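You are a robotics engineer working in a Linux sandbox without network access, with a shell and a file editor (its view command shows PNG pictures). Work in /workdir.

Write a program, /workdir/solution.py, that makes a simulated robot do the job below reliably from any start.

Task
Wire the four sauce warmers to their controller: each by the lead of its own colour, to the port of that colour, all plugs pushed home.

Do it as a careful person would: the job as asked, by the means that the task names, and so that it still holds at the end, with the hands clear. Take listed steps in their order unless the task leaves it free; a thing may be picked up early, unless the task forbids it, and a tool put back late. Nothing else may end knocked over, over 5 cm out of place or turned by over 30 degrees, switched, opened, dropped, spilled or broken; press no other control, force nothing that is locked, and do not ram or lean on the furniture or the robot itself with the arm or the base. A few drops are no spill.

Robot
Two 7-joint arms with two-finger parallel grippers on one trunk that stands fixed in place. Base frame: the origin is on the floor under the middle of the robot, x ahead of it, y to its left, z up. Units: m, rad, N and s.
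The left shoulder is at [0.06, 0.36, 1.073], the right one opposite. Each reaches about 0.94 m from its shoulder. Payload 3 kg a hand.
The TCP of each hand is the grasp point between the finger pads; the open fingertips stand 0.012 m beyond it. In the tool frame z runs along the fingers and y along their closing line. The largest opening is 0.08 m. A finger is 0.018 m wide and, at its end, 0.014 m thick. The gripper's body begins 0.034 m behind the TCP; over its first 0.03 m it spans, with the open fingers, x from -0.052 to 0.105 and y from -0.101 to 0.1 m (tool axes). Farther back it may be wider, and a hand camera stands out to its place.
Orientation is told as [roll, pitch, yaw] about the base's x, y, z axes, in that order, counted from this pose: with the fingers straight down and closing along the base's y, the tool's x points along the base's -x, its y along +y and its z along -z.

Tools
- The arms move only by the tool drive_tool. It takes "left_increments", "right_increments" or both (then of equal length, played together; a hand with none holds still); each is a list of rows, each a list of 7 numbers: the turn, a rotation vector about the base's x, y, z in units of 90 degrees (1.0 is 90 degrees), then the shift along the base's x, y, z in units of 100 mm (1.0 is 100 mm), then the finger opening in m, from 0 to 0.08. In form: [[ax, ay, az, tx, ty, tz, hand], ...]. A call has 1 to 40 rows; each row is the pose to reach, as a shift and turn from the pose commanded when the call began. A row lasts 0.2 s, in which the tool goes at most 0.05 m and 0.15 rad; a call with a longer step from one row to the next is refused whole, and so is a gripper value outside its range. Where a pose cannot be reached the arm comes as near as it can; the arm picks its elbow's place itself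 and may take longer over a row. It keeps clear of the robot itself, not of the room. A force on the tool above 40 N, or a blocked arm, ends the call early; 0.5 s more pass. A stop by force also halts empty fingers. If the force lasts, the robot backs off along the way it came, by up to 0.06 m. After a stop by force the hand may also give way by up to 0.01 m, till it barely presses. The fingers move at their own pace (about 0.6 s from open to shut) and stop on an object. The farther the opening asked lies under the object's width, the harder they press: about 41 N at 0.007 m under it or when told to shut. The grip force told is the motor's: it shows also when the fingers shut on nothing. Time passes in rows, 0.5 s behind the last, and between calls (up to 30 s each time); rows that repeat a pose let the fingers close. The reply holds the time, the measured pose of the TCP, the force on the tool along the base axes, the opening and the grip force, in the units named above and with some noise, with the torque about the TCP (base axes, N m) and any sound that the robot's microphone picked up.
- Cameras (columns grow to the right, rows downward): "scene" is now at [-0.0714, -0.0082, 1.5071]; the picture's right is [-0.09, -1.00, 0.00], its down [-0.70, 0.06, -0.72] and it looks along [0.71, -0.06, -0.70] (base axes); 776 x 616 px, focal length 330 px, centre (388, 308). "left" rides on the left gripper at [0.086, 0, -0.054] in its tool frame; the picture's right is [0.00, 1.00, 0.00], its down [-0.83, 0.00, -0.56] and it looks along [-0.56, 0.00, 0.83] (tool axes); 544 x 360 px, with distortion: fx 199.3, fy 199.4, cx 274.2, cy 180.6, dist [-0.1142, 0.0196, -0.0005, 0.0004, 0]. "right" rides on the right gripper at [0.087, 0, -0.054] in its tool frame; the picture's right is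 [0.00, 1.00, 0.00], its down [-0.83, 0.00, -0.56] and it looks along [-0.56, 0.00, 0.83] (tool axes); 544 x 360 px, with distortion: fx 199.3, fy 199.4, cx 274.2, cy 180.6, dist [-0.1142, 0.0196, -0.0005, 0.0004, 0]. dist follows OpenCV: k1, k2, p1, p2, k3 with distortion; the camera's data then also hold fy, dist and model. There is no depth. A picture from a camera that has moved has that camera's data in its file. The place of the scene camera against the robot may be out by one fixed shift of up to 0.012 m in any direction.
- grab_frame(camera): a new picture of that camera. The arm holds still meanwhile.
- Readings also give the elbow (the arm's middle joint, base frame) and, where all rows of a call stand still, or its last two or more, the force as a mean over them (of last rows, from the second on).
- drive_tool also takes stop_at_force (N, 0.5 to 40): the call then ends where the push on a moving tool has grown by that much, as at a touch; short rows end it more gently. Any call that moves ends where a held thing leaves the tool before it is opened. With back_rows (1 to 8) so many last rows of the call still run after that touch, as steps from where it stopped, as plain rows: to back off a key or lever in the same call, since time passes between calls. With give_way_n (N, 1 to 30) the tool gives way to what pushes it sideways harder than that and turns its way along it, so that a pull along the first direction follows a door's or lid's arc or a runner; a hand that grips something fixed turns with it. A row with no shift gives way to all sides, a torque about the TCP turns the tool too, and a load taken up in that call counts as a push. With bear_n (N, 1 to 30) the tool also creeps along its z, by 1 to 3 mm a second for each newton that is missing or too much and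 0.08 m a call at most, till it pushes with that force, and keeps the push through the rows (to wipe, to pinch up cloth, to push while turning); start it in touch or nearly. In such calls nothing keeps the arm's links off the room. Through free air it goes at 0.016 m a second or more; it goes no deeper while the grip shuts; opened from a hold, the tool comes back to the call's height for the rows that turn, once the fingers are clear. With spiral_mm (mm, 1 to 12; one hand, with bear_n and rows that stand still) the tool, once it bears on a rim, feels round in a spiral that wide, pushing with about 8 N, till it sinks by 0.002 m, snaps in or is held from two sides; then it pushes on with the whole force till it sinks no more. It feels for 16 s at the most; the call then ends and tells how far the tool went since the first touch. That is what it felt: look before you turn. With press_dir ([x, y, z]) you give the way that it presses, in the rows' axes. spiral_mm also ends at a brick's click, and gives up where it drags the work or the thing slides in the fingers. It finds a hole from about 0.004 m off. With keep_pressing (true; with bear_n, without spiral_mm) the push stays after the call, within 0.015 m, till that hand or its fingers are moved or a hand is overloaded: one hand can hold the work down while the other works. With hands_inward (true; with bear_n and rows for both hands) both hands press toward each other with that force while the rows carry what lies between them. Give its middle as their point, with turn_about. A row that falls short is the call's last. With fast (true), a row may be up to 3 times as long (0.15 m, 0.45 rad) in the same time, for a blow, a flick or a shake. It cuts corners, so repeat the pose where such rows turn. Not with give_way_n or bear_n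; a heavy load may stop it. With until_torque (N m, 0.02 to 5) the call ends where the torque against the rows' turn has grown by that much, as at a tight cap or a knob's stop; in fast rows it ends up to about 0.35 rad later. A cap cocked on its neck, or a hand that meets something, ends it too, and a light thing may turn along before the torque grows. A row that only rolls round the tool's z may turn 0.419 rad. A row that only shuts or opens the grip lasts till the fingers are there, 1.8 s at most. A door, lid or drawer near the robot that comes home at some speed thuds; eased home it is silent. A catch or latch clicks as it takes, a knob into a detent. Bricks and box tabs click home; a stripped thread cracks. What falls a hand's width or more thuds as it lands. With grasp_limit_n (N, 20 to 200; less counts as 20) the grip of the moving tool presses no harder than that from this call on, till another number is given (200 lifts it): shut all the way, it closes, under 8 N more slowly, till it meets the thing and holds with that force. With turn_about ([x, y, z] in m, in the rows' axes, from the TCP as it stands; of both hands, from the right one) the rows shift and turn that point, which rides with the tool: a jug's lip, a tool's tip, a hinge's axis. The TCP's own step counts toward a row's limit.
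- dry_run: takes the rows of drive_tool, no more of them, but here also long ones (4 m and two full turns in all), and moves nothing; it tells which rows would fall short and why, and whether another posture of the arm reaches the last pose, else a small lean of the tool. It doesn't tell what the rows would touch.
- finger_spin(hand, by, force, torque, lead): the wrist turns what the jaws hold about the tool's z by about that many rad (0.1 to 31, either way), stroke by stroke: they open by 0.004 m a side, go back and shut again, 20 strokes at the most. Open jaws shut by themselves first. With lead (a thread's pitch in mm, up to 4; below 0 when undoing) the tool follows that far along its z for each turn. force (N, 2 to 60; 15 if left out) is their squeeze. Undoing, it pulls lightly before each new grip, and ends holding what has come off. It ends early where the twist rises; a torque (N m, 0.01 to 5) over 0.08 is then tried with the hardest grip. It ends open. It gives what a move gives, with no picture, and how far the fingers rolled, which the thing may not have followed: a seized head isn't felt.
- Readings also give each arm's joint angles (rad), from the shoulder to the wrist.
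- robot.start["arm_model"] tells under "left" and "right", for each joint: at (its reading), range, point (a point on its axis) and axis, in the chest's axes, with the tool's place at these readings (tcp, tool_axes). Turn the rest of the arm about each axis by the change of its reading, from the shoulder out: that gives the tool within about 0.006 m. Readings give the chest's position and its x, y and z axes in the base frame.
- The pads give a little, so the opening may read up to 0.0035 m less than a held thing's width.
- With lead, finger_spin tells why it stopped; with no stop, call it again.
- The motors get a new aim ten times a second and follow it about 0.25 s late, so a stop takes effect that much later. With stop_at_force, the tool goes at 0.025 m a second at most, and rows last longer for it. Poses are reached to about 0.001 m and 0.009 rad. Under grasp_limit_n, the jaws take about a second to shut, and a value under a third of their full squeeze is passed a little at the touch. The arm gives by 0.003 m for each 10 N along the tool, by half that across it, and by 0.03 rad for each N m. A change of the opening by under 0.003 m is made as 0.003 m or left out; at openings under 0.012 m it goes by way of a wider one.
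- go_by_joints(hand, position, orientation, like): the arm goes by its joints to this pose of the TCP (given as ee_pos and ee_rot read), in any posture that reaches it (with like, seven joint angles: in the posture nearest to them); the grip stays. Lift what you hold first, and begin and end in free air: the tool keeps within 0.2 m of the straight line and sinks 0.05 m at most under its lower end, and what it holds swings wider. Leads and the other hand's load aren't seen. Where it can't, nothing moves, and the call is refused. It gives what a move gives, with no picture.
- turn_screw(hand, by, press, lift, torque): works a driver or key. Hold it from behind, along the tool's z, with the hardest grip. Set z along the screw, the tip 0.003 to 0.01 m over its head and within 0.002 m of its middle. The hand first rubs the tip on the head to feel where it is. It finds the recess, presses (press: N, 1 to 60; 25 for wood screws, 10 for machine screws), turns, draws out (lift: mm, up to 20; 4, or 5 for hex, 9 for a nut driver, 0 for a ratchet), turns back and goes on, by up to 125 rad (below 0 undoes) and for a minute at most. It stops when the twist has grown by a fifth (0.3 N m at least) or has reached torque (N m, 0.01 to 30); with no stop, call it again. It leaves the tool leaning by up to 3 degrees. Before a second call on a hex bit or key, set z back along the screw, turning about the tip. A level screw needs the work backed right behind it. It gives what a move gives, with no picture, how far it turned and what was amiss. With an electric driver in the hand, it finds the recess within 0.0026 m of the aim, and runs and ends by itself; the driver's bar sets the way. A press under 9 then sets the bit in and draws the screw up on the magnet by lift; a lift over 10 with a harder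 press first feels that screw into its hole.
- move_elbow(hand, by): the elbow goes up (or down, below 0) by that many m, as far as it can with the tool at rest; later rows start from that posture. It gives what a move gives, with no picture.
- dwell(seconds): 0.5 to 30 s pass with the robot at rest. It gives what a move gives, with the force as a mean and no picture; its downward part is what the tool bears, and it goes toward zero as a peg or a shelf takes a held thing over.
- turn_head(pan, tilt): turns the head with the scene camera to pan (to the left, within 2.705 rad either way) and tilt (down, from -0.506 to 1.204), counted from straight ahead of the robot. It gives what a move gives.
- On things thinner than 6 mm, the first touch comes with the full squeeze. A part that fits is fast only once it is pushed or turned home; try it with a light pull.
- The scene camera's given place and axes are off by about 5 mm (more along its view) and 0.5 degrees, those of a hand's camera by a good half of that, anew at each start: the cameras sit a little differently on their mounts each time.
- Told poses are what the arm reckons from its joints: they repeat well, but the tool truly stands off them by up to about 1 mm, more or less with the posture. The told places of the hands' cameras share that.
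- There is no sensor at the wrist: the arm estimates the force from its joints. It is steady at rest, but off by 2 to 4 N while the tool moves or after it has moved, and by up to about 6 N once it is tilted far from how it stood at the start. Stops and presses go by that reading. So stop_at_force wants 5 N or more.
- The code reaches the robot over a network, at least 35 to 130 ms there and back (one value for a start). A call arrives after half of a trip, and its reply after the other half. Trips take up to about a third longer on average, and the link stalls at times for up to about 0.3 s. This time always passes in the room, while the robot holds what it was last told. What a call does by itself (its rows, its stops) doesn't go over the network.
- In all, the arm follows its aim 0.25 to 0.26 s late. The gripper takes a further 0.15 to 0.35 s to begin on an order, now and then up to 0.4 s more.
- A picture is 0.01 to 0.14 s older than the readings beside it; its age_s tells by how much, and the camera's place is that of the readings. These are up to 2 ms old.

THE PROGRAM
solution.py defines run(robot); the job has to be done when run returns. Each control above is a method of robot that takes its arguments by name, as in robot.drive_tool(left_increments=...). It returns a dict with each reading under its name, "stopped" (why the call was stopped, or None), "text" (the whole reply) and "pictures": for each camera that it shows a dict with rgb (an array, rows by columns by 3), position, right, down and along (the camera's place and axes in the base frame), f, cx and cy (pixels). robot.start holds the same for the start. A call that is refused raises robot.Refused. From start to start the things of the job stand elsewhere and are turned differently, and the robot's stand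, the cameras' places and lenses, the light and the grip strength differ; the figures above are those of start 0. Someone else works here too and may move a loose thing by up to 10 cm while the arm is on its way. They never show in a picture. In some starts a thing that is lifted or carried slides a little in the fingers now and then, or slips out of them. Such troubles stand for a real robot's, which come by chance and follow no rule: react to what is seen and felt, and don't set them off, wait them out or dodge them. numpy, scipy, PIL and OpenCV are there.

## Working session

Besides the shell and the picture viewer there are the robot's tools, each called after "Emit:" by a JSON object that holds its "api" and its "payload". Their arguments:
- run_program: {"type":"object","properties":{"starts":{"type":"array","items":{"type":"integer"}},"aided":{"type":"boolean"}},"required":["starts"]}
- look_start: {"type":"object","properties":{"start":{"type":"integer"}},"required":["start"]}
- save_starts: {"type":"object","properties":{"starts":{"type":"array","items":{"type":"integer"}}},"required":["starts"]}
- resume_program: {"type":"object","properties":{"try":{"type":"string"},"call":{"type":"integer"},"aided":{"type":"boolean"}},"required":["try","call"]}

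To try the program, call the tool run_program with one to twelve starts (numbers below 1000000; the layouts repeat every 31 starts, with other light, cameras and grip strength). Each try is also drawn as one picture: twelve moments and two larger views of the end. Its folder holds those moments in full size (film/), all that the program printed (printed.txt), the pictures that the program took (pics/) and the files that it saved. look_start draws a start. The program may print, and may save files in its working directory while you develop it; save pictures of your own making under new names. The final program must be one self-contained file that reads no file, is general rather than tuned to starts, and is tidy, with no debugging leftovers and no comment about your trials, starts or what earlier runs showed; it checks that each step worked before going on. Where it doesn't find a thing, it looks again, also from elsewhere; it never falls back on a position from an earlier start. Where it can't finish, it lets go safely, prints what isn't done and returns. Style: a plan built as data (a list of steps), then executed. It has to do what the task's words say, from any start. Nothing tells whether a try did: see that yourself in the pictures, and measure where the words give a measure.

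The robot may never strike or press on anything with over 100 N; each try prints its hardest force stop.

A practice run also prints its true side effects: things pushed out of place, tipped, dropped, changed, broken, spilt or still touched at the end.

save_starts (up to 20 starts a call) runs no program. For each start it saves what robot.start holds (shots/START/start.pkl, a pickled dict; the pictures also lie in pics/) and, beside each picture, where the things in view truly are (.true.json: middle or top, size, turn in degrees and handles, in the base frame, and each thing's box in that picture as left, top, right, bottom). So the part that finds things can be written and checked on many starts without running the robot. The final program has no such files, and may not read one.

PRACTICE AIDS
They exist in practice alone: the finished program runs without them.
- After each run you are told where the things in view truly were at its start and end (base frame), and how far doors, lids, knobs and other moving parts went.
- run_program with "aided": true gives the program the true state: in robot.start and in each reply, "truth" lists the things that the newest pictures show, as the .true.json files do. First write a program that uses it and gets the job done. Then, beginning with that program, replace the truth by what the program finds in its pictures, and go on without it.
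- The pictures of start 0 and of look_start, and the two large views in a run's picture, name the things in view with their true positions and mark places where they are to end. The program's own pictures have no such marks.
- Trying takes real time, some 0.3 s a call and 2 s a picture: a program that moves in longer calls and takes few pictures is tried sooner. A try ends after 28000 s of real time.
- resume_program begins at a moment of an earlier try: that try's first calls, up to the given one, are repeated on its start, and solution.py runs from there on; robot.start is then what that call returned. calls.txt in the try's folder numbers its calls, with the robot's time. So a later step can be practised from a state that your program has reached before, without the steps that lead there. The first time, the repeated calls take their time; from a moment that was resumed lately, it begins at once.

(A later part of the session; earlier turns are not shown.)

Emit:
{"api": "run_program", "payload": {"starts": [18,22,9,7,16,24,2,0], "aided": true}}

```text
start 18: the program ran to its end; ended at 1143 s after 547 calls; force stops 0; side effects: none; picture: runs/022_start18/film.png
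truly, at the start (base frame, m): red lead middle [0.642, -0.141, 0.742]; red plug middle [0.59, -0.013, 0.746], turned 143.0 degrees; red plug middle [0.626, 0.012, 0.746], turned 98.0 degrees; yellow lead middle [0.488, 0.203, 0.727]; yellow plug middle [0.541, 0.064, 0.746], turned -113.0 degrees; yellow plug middle [0.579, 0.086, 0.746], turned -103.0 degrees; green lead middle [0.701, -0.303, 0.742]; green plug middle [0.676, -0.154, 0.746], turned -154.0 degrees; green plug middle [0.72, -0.154, 0.746], turned 1.0 degrees; blue lead middle [0.656, 0.272, 0.742]; blue plug middle [0.627, 0.124, 0.746], turned -171.0 degrees; blue plug middle [0.671, 0.122, 0.746], turned -32.0 degrees; curry warmer middle [0.862, 0.18, 0.808], turned -91.0 degrees; pesto warmer middle [0.813, -0.184, 0.808], turned -91.0 degrees; cream warmer middle [0.817, -0.34, 0.808], turned -103.0 degrees; gravy warmer middle [0.887, 0.327, 0.808], turned -92.0 degrees
truly, at the end (base frame, m): red lead middle [0.688, 0.184, 0.762]; red plug middle [0.807, 0.329, 0.775], turned -175.0 degrees; red plug middle [0.73, 0.016, 0.774], turned -86.0 degrees; yellow lead middle [0.623, 0.148, 0.752]; yellow plug middle [0.782, 0.182, 0.774], turned -139.0 degrees; yellow plug middle [0.727, 0.06, 0.774], turned -150.0 degrees; green lead middle [0.589, -0.138, 0.752]; green plug middle [0.736, -0.072, 0.774], turned 3.0 degrees; green plug middle [0.734, -0.183, 0.774], turned -73.0 degrees; blue lead middle [0.607, -0.169, 0.754]; blue plug middle [0.74, -0.322, 0.774], turned 124.0 degrees; blue plug middle [0.733, -0.028, 0.774], turned 169.0 degrees; cream warmer middle [0.817, -0.34, 0.808], turned -103.0 degrees
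home: 8

start 22: the program ran to its end; ended at 1577 s after 730 calls; force stops 0; side effects: none; picture: runs/022_start22/film.png
truly, at the start (base frame, m): red lead middle [0.619, -0.157, 0.742]; red plug middle [0.602, -0.007, 0.746], turned -77.0 degrees; red plug middle [0.646, -0.008, 0.746], turned 2.0 degrees; yellow lead middle [0.63, 0.284, 0.744]; yellow plug middle [0.55, 0.158, 0.746], turned 7.0 degrees; yellow plug middle [0.588, 0.137, 0.746], turned -8.0 degrees; green lead middle [0.691, -0.294, 0.742]; green plug middle [0.659, -0.147, 0.746], turned -152.0 degrees; green plug middle [0.703, -0.144, 0.746], turned 3.0 degrees; blue lead middle [0.653, 0.268, 0.744]; blue plug middle [0.666, 0.116, 0.746], turned -82.0 degrees; blue plug middle [0.705, 0.13, 0.746], turned 54.0 degrees; gravy warmer middle [0.783, 0.328, 0.808], turned -85.0 degrees; curry warmer middle [0.812, 0.175, 0.808], turned -83.0 degrees; pesto warmer middle [0.806, -0.193, 0.808], turned -95.0 degrees
truly, at the end (base frame, m): red lead middle [0.637, 0.167, 0.756]; red plug middle [0.703, 0.321, 0.774], turned -129.0 degrees; red plug middle [0.75, 0.023, 0.774], turned -50.0 degrees; yellow lead middle [0.72, 0.121, 0.784]; yellow plug middle [0.755, 0.067, 0.774], turned -100.0 degrees; yellow plug middle [0.733, 0.164, 0.774], turned -88.0 degrees; green lead middle [0.586, -0.122, 0.751]; green plug middle [0.734, -0.064, 0.774], turned 4.0 degrees; green plug middle [0.726, -0.185, 0.773], turned 5.0 degrees; blue lead middle [0.653, -0.182, 0.756]; blue plug middle [0.806, -0.333, 0.774], turned -92.0 degrees; blue plug middle [0.742, -0.021, 0.774], turned -108.0 degrees; gravy warmer middle [0.783, 0.328, 0.808], turned -85.0 degrees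; curry warmer middle [0.812, 0.175, 0.808], turned -83.0 degrees; warmer controller middle [0.82, -0.013, 0.771], turned -100.0 degrees
Trouble: no plug is home in the yellow port
abort clock

start 9: the program ran to its end; ended at 1005 s after 465 calls; force stops 0; side effects: none; picture: runs/022_start9/film.png
truly, at the start (base frame, m): red lead middle [0.575, -0.273, 0.742]; red plug middle [0.617, -0.128, 0.746], turned -14.0 degrees; red plug middle [0.657, -0.146, 0.746], turned -17.0 degrees; yellow lead middle [0.7, 0.199, 0.743]; yellow plug middle [0.627, 0.068, 0.746], turned -136.0 degrees; yellow plug middle [0.668, 0.051, 0.746], turned 167.0 degrees; green lead middle [0.699, -0.206, 0.742]; green plug middle [0.671, -0.055, 0.746], turned 103.0 degrees; green plug middle [0.714, -0.061, 0.746], turned 64.0 degrees; blue lead middle [0.746, 0.3, 0.744]; blue plug middle [0.692, 0.157, 0.746], turned -90.0 degrees; blue plug middle [0.739, 0.151, 0.746], turned 148.0 degrees; pesto warmer middle [0.807, -0.142, 0.808], turned -91.0 degrees; curry warmer middle [0.839, 0.241, 0.808], turned -87.0 degrees; gravy warmer middle [0.828, 0.401, 0.808], turned -73.0 degrees; cream warmer middle [0.873, -0.308, 0.808], turned -103.0 degrees
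truly, at the end (base frame, m): red lead middle [0.649, -0.459, 0.743]; red plug middle [0.731, -0.551, 0.747], turned 103.0 degrees; red plug middle [0.78, -0.545, 0.746], turned 2.0 degrees; yellow lead middle [0.723, 0.465, 0.747]; yellow plug middle [0.75, 0.604, 0.746], turned -160.0 degrees; yellow plug middle [0.704, 0.585, 0.749], turned 122.0 degrees; green lead middle [0.608, -0.071, 0.752]; green plug middle [0.728, -0.141, 0.774], turned 61.0 degrees; green plug middle [0.755, -0.018, 0.774], turned -37.0 degrees; blue lead middle [0.596, -0.016, 0.699]; blue plug middle [0.758, 0.027, 0.774], turned -113.0 degrees; blue plug middle [0.543, -0.015, 0.493], turned 77.0 degrees; gravy warmer middle [0.828, 0.4, 0.808], turned -73.0 degrees; cream warmer middle [0.873, -0.308, 0.808], turned -103.0 degrees; curry warmer middle [0.839, 0.241, 0.808], turned -87.0 degrees; pesto warmer middle [0.807, -0.142, 0.808], turned -91.0 degrees
abort troubles

start 7: the program ran to its end; ended at 1094 s after 519 calls; force stops 0; side effects: sw red lead a on the floor; sw red lead b on the floor; picture: runs/022_start7/film.png
truly, at the start (base frame, m): red lead middle [0.617, -0.242, 0.743]; red plug middle [0.558, -0.101, 0.746], turned 27.0 degrees; red plug middle [0.595, -0.096, 0.746], turned 54.0 degrees; yellow lead middle [0.504, 0.264, 0.739]; yellow plug middle [0.547, 0.119, 0.746], turned -134.0 degrees; yellow plug middle [0.587, 0.138, 0.746], turned -155.0 degrees; green lead middle [0.65, -0.158, 0.743]; green plug middle [0.624, -0.012, 0.746], turned 175.0 degrees; green plug middle [0.667, -0.006, 0.746], turned 88.0 degrees; blue lead middle [0.688, 0.35, 0.742]; blue plug middle [0.678, 0.2, 0.746], turned 113.0 degrees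; blue plug middle [0.722, 0.203, 0.746], turned 78.0 degrees; pesto warmer middle [0.791, -0.138, 0.808], turned -91.0 degrees; gravy warmer middle [0.773, 0.39, 0.808], turned -85.0 degrees; curry warmer middle [0.827, 0.232, 0.808], turned -89.0 degrees; cream warmer middle [0.816, -0.275, 0.808], turned -96.0 degrees
truly, at the end (base frame, m): red lead middle [0.502, -0.103, 0.002]; red plug middle [0.456, -0.21, 0.006], turned 123.0 degrees; red plug middle [0.417, -0.249, 0.006], turned 169.0 degrees; yellow lead middle [0.589, 0.203, 0.753]; yellow plug middle [0.749, 0.23, 0.774], turned -139.0 degrees; yellow plug middle [0.7, 0.119, 0.774], turned -162.0 degrees; green lead middle [0.558, -0.097, 0.751]; green plug middle [0.691, -0.013, 0.774], turned -16.0 degrees; green plug middle [0.711, -0.135, 0.774], turned 14.0 degrees; blue lead middle [0.617, -0.115, 0.76]; blue plug middle [0.694, 0.031, 0.774], turned -94.0 degrees; blue plug middle [0.737, -0.266, 0.774], turned -36.0 degrees; gravy warmer middle [0.768, 0.384, 0.808], turned -83.0 degrees; cream warmer middle [0.816, -0.275, 0.808], turned -96.0 degrees; curry warmer middle [0.828, 0.232, 0.808], turned -88.0 degrees; pesto warmer middle [0.79, -0.137, 0.808], turned -91.0 degrees
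abort troubles

start 16: the program ran to its end; ended at 661 s after 348 calls; force stops 0; side effects: sw yellow lead a on the floor; sw yellow lead b on the floor; picture: runs/022_start16/film.png
truly, at the start (base frame, m): red lead middle [0.603, -0.103, 0.755]; red plug middle [0.616, 0.041, 0.746], turned -3.0 degrees; red plug middle [0.653, 0.04, 0.746], turned -22.0 degrees; yellow lead middle [0.587, 0.348, 0.743]; yellow plug middle [0.532, 0.206, 0.746], turned 118.0 degrees; yellow plug middle [0.575, 0.197, 0.746], turned -114.0 degrees; green lead middle [0.681, -0.218, 0.742]; green plug middle [0.644, -0.073, 0.746], turned -122.0 degrees; green plug middle [0.686, -0.067, 0.746], turned 117.0 degrees; blue lead middle [0.629, 0.297, 0.743]; blue plug middle [0.633, 0.15, 0.746], turned -163.0 degrees; blue plug middle [0.677, 0.151, 0.746], turned 175.0 degrees; pesto warmer middle [0.8, -0.139, 0.808], turned -96.0 degrees; cream warmer middle [0.809, -0.29, 0.808], turned -102.0 degrees; curry warmer middle [0.841, 0.226, 0.808], turned -84.0 degrees; warmer controller middle [0.781, 0.044, 0.771], turned -92.0 degrees
truly, at the end (base frame, m): red lead middle [0.611, -0.53, 0.755]; red plug middle [0.614, -0.386, 0.746], turned 0.0 degrees; red plug middle [0.628, -0.38, 0.746], turned -7.0 degrees; yellow lead middle [0.598, -0.145, 0.004]; yellow plug middle [0.605, -0.403, 0.006], turned -73.0 degrees; yellow plug middle [0.553, 0.106, 0.006], turned 44.0 degrees; green lead middle [0.575, -0.089, 0.753]; green plug middle [0.722, -0.132, 0.774], turned 68.0 degrees; green plug middle [0.704, -0.019, 0.774], turned 26.0 degrees; blue lead middle [0.592, -0.119, 0.754]; blue plug middle [0.731, -0.273, 0.774], turned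 -179.0 degrees; blue plug middle [0.706, 0.025, 0.774], turned 124.0 degrees; cream warmer middle [0.809, -0.29, 0.808], turned -102.0 degrees; gravy warmer middle [0.864, 0.402, 0.808], turned -61.0 degrees; curry warmer middle [0.841, 0.226, 0.808], turned -84.0 degrees; pesto warmer middle [0.801, -0.139, 0.808], turned -95.0 degrees
abort troubles

start 24: the program ran to its end; ended at 1337 s after 679 calls; force stops 1, the hardest at 40 N; side effects: none; picture: runs/022_start24/film.png
truly, at the start (base frame, m): red lead middle [0.58, -0.253, 0.743]; red plug middle [0.574, -0.102, 0.747], turned -98.0 degrees; red plug middle [0.622, -0.107, 0.746], turned 25.0 degrees; yellow lead middle [0.611, 0.379, 0.742]; yellow plug middle [0.617, 0.228, 0.746], turned -169.0 degrees; yellow plug middle [0.66, 0.236, 0.746], turned -24.0 degrees; green lead middle [0.59, -0.067, 0.742]; green plug middle [0.638, 0.076, 0.746], turned -55.0 degrees; green plug middle [0.677, 0.056, 0.746], turned 14.0 degrees; blue lead middle [0.713, 0.299, 0.742]; blue plug middle [0.66, 0.158, 0.746], turned 180.0 degrees; blue plug middle [0.704, 0.149, 0.746], turned -41.0 degrees; pesto warmer middle [0.85, -0.126, 0.808], turned -83.0 degrees; curry warmer middle [0.86, 0.24, 0.808], turned -90.0 degrees; gravy warmer middle [0.84, 0.382, 0.808], turned -85.0 degrees; warmer controller middle [0.832, 0.06, 0.771], turned -84.0 degrees
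truly, at the end (base frame, m): red lead middle [0.632, 0.213, 0.752]; red plug middle [0.761, 0.374, 0.773], turned 12.0 degrees; red plug middle [0.757, 0.074, 0.774], turned -37.0 degrees; yellow lead middle [0.745, 0.126, 0.781]; yellow plug middle [0.752, 0.117, 0.774], turned -8.0 degrees; yellow plug middle [0.779, 0.237, 0.774], turned -89.0 degrees; green lead middle [0.624, -0.084, 0.751]; green plug middle [0.766, -0.014, 0.774], turned 1.0 degrees; green plug middle [0.771, -0.135, 0.774], turned 1.0 degrees; blue lead middle [0.688, -0.138, 0.755]; blue plug middle [0.861, -0.263, 0.774], turned -99.0 degrees; blue plug middle [0.761, 0.03, 0.774], turned 104.0 degrees; gravy warmer middle [0.841, 0.382, 0.808], turned -85.0 degrees
home: 8

start 2: the program ran to its end; ended at 1198 s after 588 calls; force stops 0; side effects: none; picture: runs/022_start2/film.png
truly, at the start (base frame, m): red lead middle [0.58, -0.286, 0.742]; red plug middle [0.555, -0.137, 0.746], turned -74.0 degrees; red plug middle [0.599, -0.137, 0.746], turned 5.0 degrees; yellow lead middle [0.504, 0.263, 0.739]; yellow plug middle [0.545, 0.118, 0.746], turned -135.0 degrees; yellow plug middle [0.585, 0.136, 0.746], turned -154.0 degrees; green lead middle [0.692, -0.2, 0.742]; green plug middle [0.648, -0.056, 0.746], turned -147.0 degrees; green plug middle [0.692, -0.049, 0.746], turned 8.0 degrees; blue lead middle [0.617, 0.224, 0.742]; blue plug middle [0.67, 0.083, 0.746], turned -139.0 degrees; blue plug middle [0.709, 0.104, 0.746], turned 0.0 degrees; gravy warmer middle [0.764, 0.326, 0.808], turned -90.0 degrees; curry warmer middle [0.817, 0.183, 0.808], turned -91.0 degrees; pesto warmer middle [0.831, -0.195, 0.808], turned -90.0 degrees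; cream warmer middle [0.864, -0.344, 0.808], turned -99.0 degrees
truly, at the end (base frame, m): red lead middle [0.6, 0.173, 0.757]; red plug middle [0.683, 0.329, 0.775], turned 176.0 degrees; red plug middle [0.757, 0.027, 0.774], turned 42.0 degrees; yellow lead middle [0.61, 0.114, 0.753]; yellow plug middle [0.738, 0.186, 0.774], turned -65.0 degrees; yellow plug middle [0.758, 0.071, 0.774], turned -149.0 degrees; green lead middle [0.608, -0.129, 0.751]; green plug middle [0.754, -0.061, 0.774], turned 13.0 degrees; green plug middle [0.752, -0.195, 0.774], turned -71.0 degrees; blue lead middle [0.646, -0.174, 0.755]; blue plug middle [0.786, -0.331, 0.774], turned -164.0 degrees; blue plug middle [0.755, -0.017, 0.774], turned -104.0 degrees; gravy warmer middle [0.763, 0.327, 0.808], turned -91.0 degrees
home: 8

start 0: the program ran to its end; ended at 982 s after 492 calls; force stops 0; side effects: none; picture: runs/022_start0/film.png
truly, at the start (base frame, m): red lead middle [0.65, -0.385, 0.742]; red plug middle [0.612, -0.239, 0.746], turned -68.0 degrees; red plug middle [0.655, -0.234, 0.746], turned 11.0 degrees; yellow lead middle [0.64, 0.295, 0.742]; yellow plug middle [0.623, 0.145, 0.747], turned -90.0 degrees; yellow plug middle [0.665, 0.146, 0.746], turned 74.0 degrees; green lead middle [0.717, -0.239, 0.742]; green plug middle [0.628, -0.117, 0.746], turned -128.0 degrees; green plug middle [0.667, -0.097, 0.746], turned 28.0 degrees; blue lead middle [0.612, 0.151, 0.742]; blue plug middle [0.668, 0.011, 0.746], turned 163.0 degrees; blue plug middle [0.706, 0.033, 0.746], turned 130.0 degrees; gravy warmer middle [0.851, 0.295, 0.808], turned -84.0 degrees; curry warmer middle [0.86, 0.14, 0.808], turned -90.0 degrees
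truly, at the end (base frame, m): red lead middle [0.645, 0.117, 0.757]; red plug middle [0.772, 0.286, 0.774], turned 30.0 degrees; red plug middle [0.761, -0.036, 0.774], turned 16.0 degrees; yellow lead middle [0.622, 0.075, 0.752]; yellow plug middle [0.753, 0.007, 0.774], turned -102.0 degrees; yellow plug middle [0.781, 0.14, 0.774], turned 112.0 degrees; green lead middle [0.674, -0.227, 0.752]; green plug middle [0.777, -0.122, 0.774], turned 32.0 degrees; green plug middle [0.84, -0.237, 0.774], turned -4.0 degrees; blue lead middle [0.705, -0.24, 0.755]; blue plug middle [0.886, -0.364, 0.774], turned -113.0 degrees; blue plug middle [0.769, -0.08, 0.774], turned 173.0 degrees
home: 8
```

```bash
cd /workdir/dev && ls && wc -l p*.py x_*.py && ls ../runs | tail -20
```

```text
a.png
b.png
base.py
build.sh
e1.py
e2.py
e3.py
e4.py
e5.py
e6.py
e_aside.py
e_over.py
e_push.py
ed.py
geo.py
held.pkl
held_new.pkl
layouts.pkl
ls_truth.py
m0.png
m1.png
m2.png
m3.png
mk.sh
mont.py
mounts.pkl
notes.sh
p0_head.py
p1_vision.py
p2_plugs.py
p3_space.py
p4_arm.py
p5_bench.py
p6_job.py
seq.py
t1.py
t2.py
t3.py
t4.py
t5.py
t6.py
t7.py
t8.py
t_aside.py
t_bench.py
t_common.py
t_held_data.py
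t_held_show.py
t_hold.py
t_layouts.py
t_moves.py
t_push.py
t_replay.py
t_runs.py
t_seat.py
t_slip.py
t_stat.py
t_tmp.py
t_top.py
t_trace.py
top.py
v1
v2
v3
v3t
x_log.py
x_tail.py
   124 p0_head.py
   428 p1_vision.py
   163 p2_plugs.py
   171 p3_space.py
   161 p4_arm.py
   334 p5_bench.py
   637 p6_job.py
    26 x_log.py
    29 x_tail.py
  2073 total
020_start28
020_start3
020_start7
020_start9
021_start16
021_start18
021_start22
021_start24
021_start28
021_start3
021_start30
021_start9
022_start0
022_start16
022_start18
022_start2
022_start22
022_start24
022_start7
022_start9
```

```bash
cd /workdir/dev && cat p0_head.py p3_space.py p4_arm.py
```

```text
"""Wire four sauce warmers to their controller, each by the lead of its own colour.

The hand cameras are first calibrated on the robot's own fingertips. The boxes and
plugs are then found by fitting their shapes to the pictures. The plan is a list of
steps, one for each socket: fetch a plug of its colour, push it home, check the seat.
"""
import collections
import contextlib
import copy
import functools
import itertools
import math
from dataclasses import dataclass, field, replace

import cv2
import numpy as np
from scipy.optimize import least_squares
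from scipy.spatial.transform import Rotation

HANDS = ("left", "right")
SIDE = {"left": 1, "right": -1}
UP = np.array([0.0, 0.0, 1.0])
CONTROLLER = "controller"      # the warmers go by their colours

# Sizes of the things, in metres.
BENCH_HEIGHT = 0.74            # first guess for the search; then measured by touch
SOCKET_HEIGHT = 0.0342         # over the table
BASE_HEIGHT = 0.062            # of the controller, and of a warmer without its pot
WARMER_SIZE = 0.13, 0.115      # depth and width
CONTROLLER_SIZE = 0.12, 0.2
POT_SETBACK = 0.077            # of the pot's axis behind the warmer's front
POT = (0.043, 0.12), (0.012, 0.137)   # radius and top of the pot and of its knob
PORT_PITCH = 0.0444
PLUG_HALF_WIDTH = 0.0065
PLUG_HALF_LENGTH = 0.0135      # of the square body
PLUG_TIP = 0.0235              # from the middle of the body
PLUG_TAIL = 0.0245
PLUG_ROUNDING = 0.002
PIN_LENGTH = PLUG_TIP - PLUG_HALF_LENGTH
LEAD_LENGTH = 0.51
LEAD_RADIUS = 0.002
TRACE_STEP = 0.004             # between the spots at which a lead is traced
EDGE_MARGIN = 0.03             # a plug nearer to the table's edge isn't safe from falling
TABLE_END = 0.68               # how far to either side of the controller the table is used
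ASIDE = 0.36                   # a plug farther out than this is clear of the leads being wired
APRON = 0.085                  # how far behind a plugged-in plug its lead comes down to the table

# The hand.
FINGERTIP = 0.012              # beyond the TCP
FINGER_GAP = 0.022             # opening that goes round a plug
SHOULDER = np.array([0.06, 0.36, 1.073])
TILT = 0.3                     # at work; keeps the gripper's body back from the pots
TWIST = 0.28                   # from one end of a stroke to the other, in working a plug in
STIFFNESS = 3500.0             # of the arm, in newtons a metre
TRAVEL_HEIGHT = 0.17           # of the TCP over the table; clears the pots
TOW_HEIGHT = 0.015             # by which a pinched lead is lifted
CARRY_HEIGHTS = 0.098, 0.115, 0.135, TRAVEL_HEIGHT   # the lower, the less the rest of the lead stirs

# Turns of the hand against a plug, and its leans as (tilt, roll), that a grasp may have.
GRASP_TURNS = [spin + turn for spin in (0.0, math.pi) for turn in (0.0, 0.22, -0.22, 0.45, -0.45)]
GRASP_LEANS = [(tilt, roll) for tilt in (TILT, 0.15, 0.0) for roll in (0.0, 0.12, -0.12, 0.23, -0.23, 0.33, -0.33)]

# Where along a covered plug the open fingers may come down, to slide up to its body from there.
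GRASP_ENTRIES = -0.024, -0.034, -0.046, 0.036, 0.048

# Shifts of the places from which the hands look over the table: ahead, outward, up.
VANTAGE_SHIFTS = (0.0, 0.0, 0.0), (0.02, 0.2, 0.0), (-0.05, 0.09, -0.04), (0.04, -0.07, -0.05)

# Colours as (log red/green, log green/blue).
WOOD = np.array([0.18, 0.27])
COLOURS = {
    "green": np.array([-0.50, 0.42]),
    "blue": np.array([-0.37, -0.50]),
    "yellow": np.array([0.32, 1.15]),
    "red": np.array([1.00, 0.20]),
}


# ---------------------------------------------------------------- geometry

def heading(yaw):
    return np.array([math.cos(yaw), math.sin(yaw), 0.0])


def leftward(yaw):
    return heading(yaw + math.pi / 2)


def wrap(angle):
    return (angle + math.pi) % (2 * math.pi) - math.pi


def turned(order, angles):
    return Rotation.from_euler(order, angles).as_matrix()


def frame(axes, origin):
    matrix = np.eye(4)
    matrix[:3, :3], matrix[:3, 3] = axes, origin
    return matrix


def carry(matrix, points):
    """Points given in a frame, as seen from outside it."""
    return np.asarray(points) @ matrix[:3, :3].T + matrix[:3, 3]


def grid(*axes):
    return np.array(list(itertools.product(*axes)), float)


def ramp(values, low, high):
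    return np.clip((values - low) / (high - low), 0.0, 1.0)


FINGERS_DOWN = np.diag([-1.0, 1.0, -1.0])


def told_tool(readings, hand):
    """The tool's frame from a set of readings."""
    axes = turned("xyz", readings[hand + "_ee_rot"]) @ FINGERS_DOWN
    return frame(axes, readings[hand + "_ee_pos"])




# ---------------------------------------------------------------- room for the hand

@dataclass(frozen=True)
class Pose:
    """A pose of the tool. Tilt swings the fingers ahead; roll turns it about the heading."""
    position: np.ndarray
    yaw: float
    tilt: float = TILT
    roll: float = 0.0

    @property
    def place(self):
        return frame(turned("ZXY", [self.yaw, self.roll, -self.tilt]) @ FINGERS_DOWN, self.position)

    def shifted(self, ahead=0.0, left=0.0, up=0.0):
        shift = ahead * heading(self.yaw) + left * leftward(self.yaw) + up * UP
        return replace(self, position=self.position + shift)

    def at_height(self, z):
        return self.shifted(up=z - self.position[2])

    def steps_to(self, goal, stride, turn=0.13):
        """Evenly spaced poses up to the goal."""
        first, last = (np.array([*pose.position, pose.yaw, pose.tilt, pose.roll]) for pose in (self, goal))
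        change = last - first
        count = math.ceil(max(np.linalg.norm(change[:3]) / stride, np.linalg.norm(change[3:]) / turn, 1))
        return [Pose(state[:3], *state[3:]) for state in np.linspace(first, last, count + 1)[1:]]


def hand_points():
    """Points over the gripper's body, its camera and the wrist, in the tool frame."""
    points = [grid([0.075, 0.093, 0.11], [-0.02, 0.0, 0.02], [-0.04, -0.06, -0.08])]
    for y in np.linspace(-0.102, 0.102, 21):
        front = np.interp(abs(y), [0.018, 0.102], [-0.052, -0.021])
        back = np.interp(abs(y), [0.03, 0.102], [0.032, 0.021])
        points.append(grid(np.linspace(front, back, 5), [y], [-0.034]))
        points.append(grid([front, back], [y], [-0.055, -0.075, -0.1]))
    for angle in np.arange(12) * math.pi / 6:
        points.append(grid([0.05 * math.cos(angle)], [0.05 * math.sin(angle)], [-0.11, -0.14]))
    return np.vstack(points)


HAND_POINTS = hand_points()


@functools.lru_cache(maxsize=64)
def finger_points(opening):
    """Points over both fingers, in the tool frame."""
    tips = grid([-0.009, 0.009], opening / 2 + np.array([0.0, 0.014]), [FINGERTIP, 0.006, 0.0, -0.01])
    roots = grid([-0.011, 0.011], [opening / 2 + 0.027], [-0.024])
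    one = np.vstack([tips, roots])
    return np.vstack([one, one * [1, -1, 1]])


def hand_at(poses, opening):
    """Points over the whole hand at each of these poses, in the base frame."""
    points = np.vstack([HAND_POINTS, finger_points(opening)])
    return np.array([carry(pose.place, points) for pose in poses])


def outside_by(excess):
    """Distance from a solid, given how far points lie beyond each of its bounds."""
    return np.linalg.norm(np.maximum(excess, 0), axis=-1) + np.minimum(excess.max(-1), 0)


def distance_from_box(box, points):
    local = carry(np.linalg.inv(box.place), points) + SOCKET_HEIGHT * UP
    depth, width = WARMER_SIZE if box.is_warmer else CONTROLLER_SIZE
    half = np.array([depth, width, BASE_HEIGHT]) / 2
    distance = outside_by(np.abs(local - half * [1, 0, 1]) - half)
    if box.is_warmer:
        from_axis = np.hypot(local[..., 0] - POT_SETBACK, local[..., 1])
        for radius, top in POT:
            distance = np.minimum(distance, outside_by(np.stack([from_axis - radius, local[..., 2] - top], -1)))
    return distance


def distance_from_plug(plug, points):
    local = carry(np.linalg.inv(plug.place), points)
    return outside_by(np.abs(local) - [PLUG_TIP, PLUG_HALF_WIDTH, PLUG_HALF_WIDTH])


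def plug_corners(plug):
    """Corner points round a plug, in the base frame."""
    return carry(plug.place, grid([-PLUG_TAIL, PLUG_TIP], [-0.008, 0.008], [-0.008, 0.008]))


def plug_body(plug):
    """The corners of a plug's square body, with a margin for blur."""
    return carry(plug.place, grid([-0.016, 0.016], [-0.009, 0.009], [-0.0065, 0.0075]))


def box_outlines(box):
    """Corner points of each convex part of a box, in the base frame."""
    depth, width = WARMER_SIZE if box.is_warmer else CONTROLLER_SIZE
    parts = [grid([0, depth], [-width / 2, width / 2], [0.004, BASE_HEIGHT])]
    if box.is_warmer:
        (radius, top), _ = POT
        ring = [heading(angle) * (radius + 0.004) + [POT_SETBACK, 0, 0] for angle in np.arange(12) * math.pi / 6]
        parts.append(np.vstack([ring + BASE_HEIGHT * UP, ring + top * UP]))
    return [carry(box.place, part - SOCKET_HEIGHT * UP) for part in parts]


def footprint(box):
    """Points over the middle of a box's base, in the base frame."""
    depth, width = WARMER_SIZE if box.is_warmer else CONTROLLER_SIZE
    return carry(box.place, grid(depth * np.linspace(0.1, 0.9, 5), width * np.linspace(-0.4, 0.4, 5), [0.0]))


@dataclass(frozen=True)
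class Grasp:
    """A way to take a plug or a lead off the table."""
    along: float = 0.0          # where the fingers meet it, from its middle toward the pin
    turn: float = 0.0           # of the hand against it; it swings into line as the fingers shut
    tilt: float = TILT
    roll: float = 0.0
    clearance: float = 0.001    # of the fingertips over what it lies on
    entry: float = 0.0          # how far along from there they come down, to push a covering lead off

    @property
    def kind(self):
        return "sliding" if self.entry else "direct"

    @property
    def opening(self):
        return FINGER_GAP * (1 + abs(math.tan(self.turn)))

    @property
    def backward(self):
        return math.cos(self.turn) < 0

    @property
    def reach(self):
        """How far beyond the TCP the plug's axis comes to lie."""
        place = Pose(np.zeros(3), 0.0, self.tilt, self.roll).place
        lowest = carry(place, finger_points(self.opening))[:, 2].min()
        return (self.clearance - PLUG_HALF_WIDTH - lowest) / -place[2, 2]

    def pose(self, plug):
        pose = Pose(plug.origin + self.along * heading(plug.yaw), plug.yaw + self.turn, self.tilt, self.roll)
        return replace(pose, position=pose.position - self.reach * pose.place[:3, 2])

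    def entry_pose(self, plug):
        return replace(self, along=self.along + self.entry).pose(plug)


@dataclass(frozen=True)
class Hold:
    """How a plug sits in the fingers."""
    colour: str
    offset: np.ndarray          # of its middle from the TCP: ahead, left, up
    tilt: float                 # of the tool when the plug is level
    backward: bool = False      # the pin points at the camera
    sure: bool = True           # the plug can't have moved since it was last seen

    def pose(self, plug, roll=0.0):
        """The pose that brings the held plug to where this one is."""
        yaw = plug.yaw + math.pi * self.backward
        return Pose(plug.origin - turned("ZX", [yaw, roll]) @ self.offset, yaw, self.tilt, roll)

    def plug(self, pose):
        """Where the held plug is at a pose of the hand."""
        origin = pose.position + turned("ZX", [pose.yaw, pose.roll]) @ self.offset
        return Plug(self.colour, origin, pose.yaw + math.pi * self.backward)


def plain_hold(colour):
    """The hold that the plain grasp gives."""
    return Hold(colour, Grasp().reach * np.array([math.sin(TILT), 0.0, -math.cos(TILT)]), TILT)


# ---------------------------------------------------------------- arms

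class Trouble(Exception):
    """Something didn't go as planned; the robot has to look again."""


class Arm:
    """One arm with its gripper and its camera."""

    def __init__(self, robot, hand):
        self.robot, self.hand, self.side = robot, hand, SIDE[hand]
        self.eye = Eye(robot.start, hand)
        self.pose = Pose(np.zeros(3), 0.0)
        self.read(robot.start)
        self.asked_opening = min(self.opening, 0.08)
        self.hold = None            # how it holds a plug, if it does
        self.rest_joints = None     # its posture when it first stood at rest

    def read(self, reply):
        tool = told_tool(reply, self.hand)
        yaw, roll, pitch = Rotation.from_matrix(tool[:3, :3] @ FINGERS_DOWN).as_euler("ZXY")
        self.pose = Pose(tool[:3, 3], self.pose.yaw + wrap(yaw - self.pose.yaw), -pitch, roll)
        self.opening = reply[self.hand + "_opening"]
        self.force = np.array(reply[self.hand + "_wrist_force"])
        self.joints = np.array(reply[self.hand + "_joint angles"])

    def unwound(self, pose):
        """The same pose, with the count of turns that suits the wrist."""
        middle = -0.87 * self.side
        return replace(pose, yaw=middle + wrap(pose.yaw - middle))

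    def spare_reach(self, pose):
        """Roughly how much farther the arm could stretch at this pose; below zero it falls short."""
        if abs(self.unwound(pose).yaw + 0.87 * self.side) > 2.9:
            return -1.0
        along = pose.place[:3, 2]
        wrist = pose.position - 0.207 * along - SHOULDER * [1, self.side, 1]
        return 0.712 - math.hypot(wrist @ along, np.linalg.norm(np.cross(wrist, along)) - 0.088)

    def within_reach(self, pose):
        """The pose, drawn toward the shoulder as far as it has to be."""
        inward = (SHOULDER * [1, self.side, 1] - pose.position) * [1, 1, 0]
        nearer = [replace(pose, position=pose.position + share * inward) for share in np.arange(0, 0.4, 0.01)]
        return next((pose for pose in nearer if self.spare_reach(pose) > 0.01), pose)

    def can_follow(self, corners):
        """Whether the arm could go through these poses from where it is."""
        try:
            reply = self.robot.dry_run(**self.rows(self.path(corners, 0.3, 0.8)))
        except self.robot.Refused:
            return False
        return f"{self.hand} hand would fall short" not in reply

    def path(self, corners, stride, turn=0.13):
        """Poses along straight legs from the present pose through these."""
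        corners = [self.unwound(pose) for pose in corners]
        legs = zip([self.pose, *corners], corners)
        return [pose for start, goal in legs for pose in start.steps_to(goal, stride, turn)]

    def rows(self, poses):
        """The increments that lead from the present pose through these."""
        start = self.pose.place
        rows = []
        for pose in poses:
            turn = Rotation.from_matrix(pose.place[:3, :3] @ start[:3, :3].T).as_rotvec() / (math.pi / 2)
            shift = (pose.position - self.pose.position) / 0.1
            rows.append([float(value) for value in (*turn, *shift, self.asked_opening)])
        return {self.hand + "_increments": rows}

    def drive(self, poses, **options):
        try:
            reply = self.robot.drive_tool(**self.rows(poses), **options)
        except self.robot.Refused as refusal:
            raise Trouble(f"a move of the {self.hand} arm was refused: {refusal}")
        self.read(reply)
        return reply

    def follow(self, goal, stride, **options):
        """Move straight to a pose. Returns why the arm was stopped, if it was."""
        goal = self.unwound(goal)
        while True:
            poses = self.path([goal], stride)
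            batch = poses[:20]
            stopped = self.drive(batch, **options)["stopped"]
            if stopped:
                return stopped
            if np.linalg.norm(self.pose.position - batch[-1].position) > 0.008 or abs(self.pose.yaw - batch[-1].yaw) > 0.08:
                raise Trouble(f"the {self.hand} arm fell short")
            if len(batch) == len(poses):
                return None

    def go(self, goal, stride=0.04):
        """Move through free air."""
        stopped = self.follow(goal, stride)
        if stopped:
            raise Trouble(f"the {self.hand} arm was stopped: {stopped}")

    def feel(self, goal, force=8.0, enough=0.001, stride=0.004):
        """Move gently toward a pose till something is touched. Returns how far off it still is.

        The force reading jumps at times, so a stop counts only if the hand gets no farther.
        """
        off = math.inf
        for _ in range(6):
            stopped = self.follow(goal, stride, stop_at_force=force)
            before, off = off, np.linalg.norm(goal.position - self.pose.position)
            if not stopped or off < enough or before - off < 0.002 or np.linalg.norm(self.force) > 10:
                break
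        return off

    def touch(self, goal, doubt):
        """Go down till the table is touched; that may be short of the goal by up to the doubt."""
        return self.feel(goal.shifted(up=doubt), 6.0) < 0.003 and self.feel(goal, 6.0, doubt, 0.001) < doubt

    def haul(self, goal):
        """Move with a lead in tow, and slacken it if it catches on something."""
        start = self.pose
        for _ in range(2):
            stopped = self.follow(goal, 0.02, stop_at_force=10.0)
            if self.hold and self.opening < 0.009:
                raise Trouble(f"the {self.hold.colour} plug slipped out of the fingers")
            if not stopped:
                return
            note('haul stop', self.force, self.opening)
            if np.linalg.norm(self.force) > 9:
                break
        self.go(self.pose.steps_to(start, 0.03, 0.3)[0], 0.02)
        raise Trouble(f"the {self.hand} hand or its lead is caught")

    def nudge(self, shift):
        """Shift the aim as it stands, and let the arm settle."""
        return self.drive([replace(self.pose, position=self.pose.position + shift)] * 2)

    def twist(self, hold, shift, angles):
        """Shift the aim likewise, while rolling to and fro about the held plug's axis."""
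        plug, corners = hold.plug(self.pose), []
        strokes = round(2 * TWIST / np.ptp(angles))
        for count, angle in enumerate([*angles * strokes, 0.0]):
            pose = hold.pose(replace(plug, origin=plug.origin + shift * (1.0 if count else 0.5)), self.pose.roll + angle)
            corners += [replace(pose, tilt=self.pose.tilt)] * 2
        return self.drive(self.path(corners, 0.01, 0.145))

    def grip(self, opening):
        self.asked_opening = opening
        self.drive([self.pose] * 2)

    def straighten(self):
        """At the resting place, undo any drift of the arm's posture."""
        if self.rest_joints is None:
            self.rest_joints = self.joints
        elif np.abs(self.joints - self.rest_joints).max() > 0.6:
            note('straighten', self.joints, self.rest_joints)
            with contextlib.suppress(self.robot.Refused):
                self.read(self.robot.go_by_joints(hand=self.hand, position=self.pose.position.tolist(),
                                                  orientation=[0.0, 0.0, 0.0], like=self.rest_joints.tolist()))

    def look(self):
        picture = self.robot.grab_frame(camera=self.hand)["pictures"][self.hand]
        return View(picture, self.eye, self.opening)
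```

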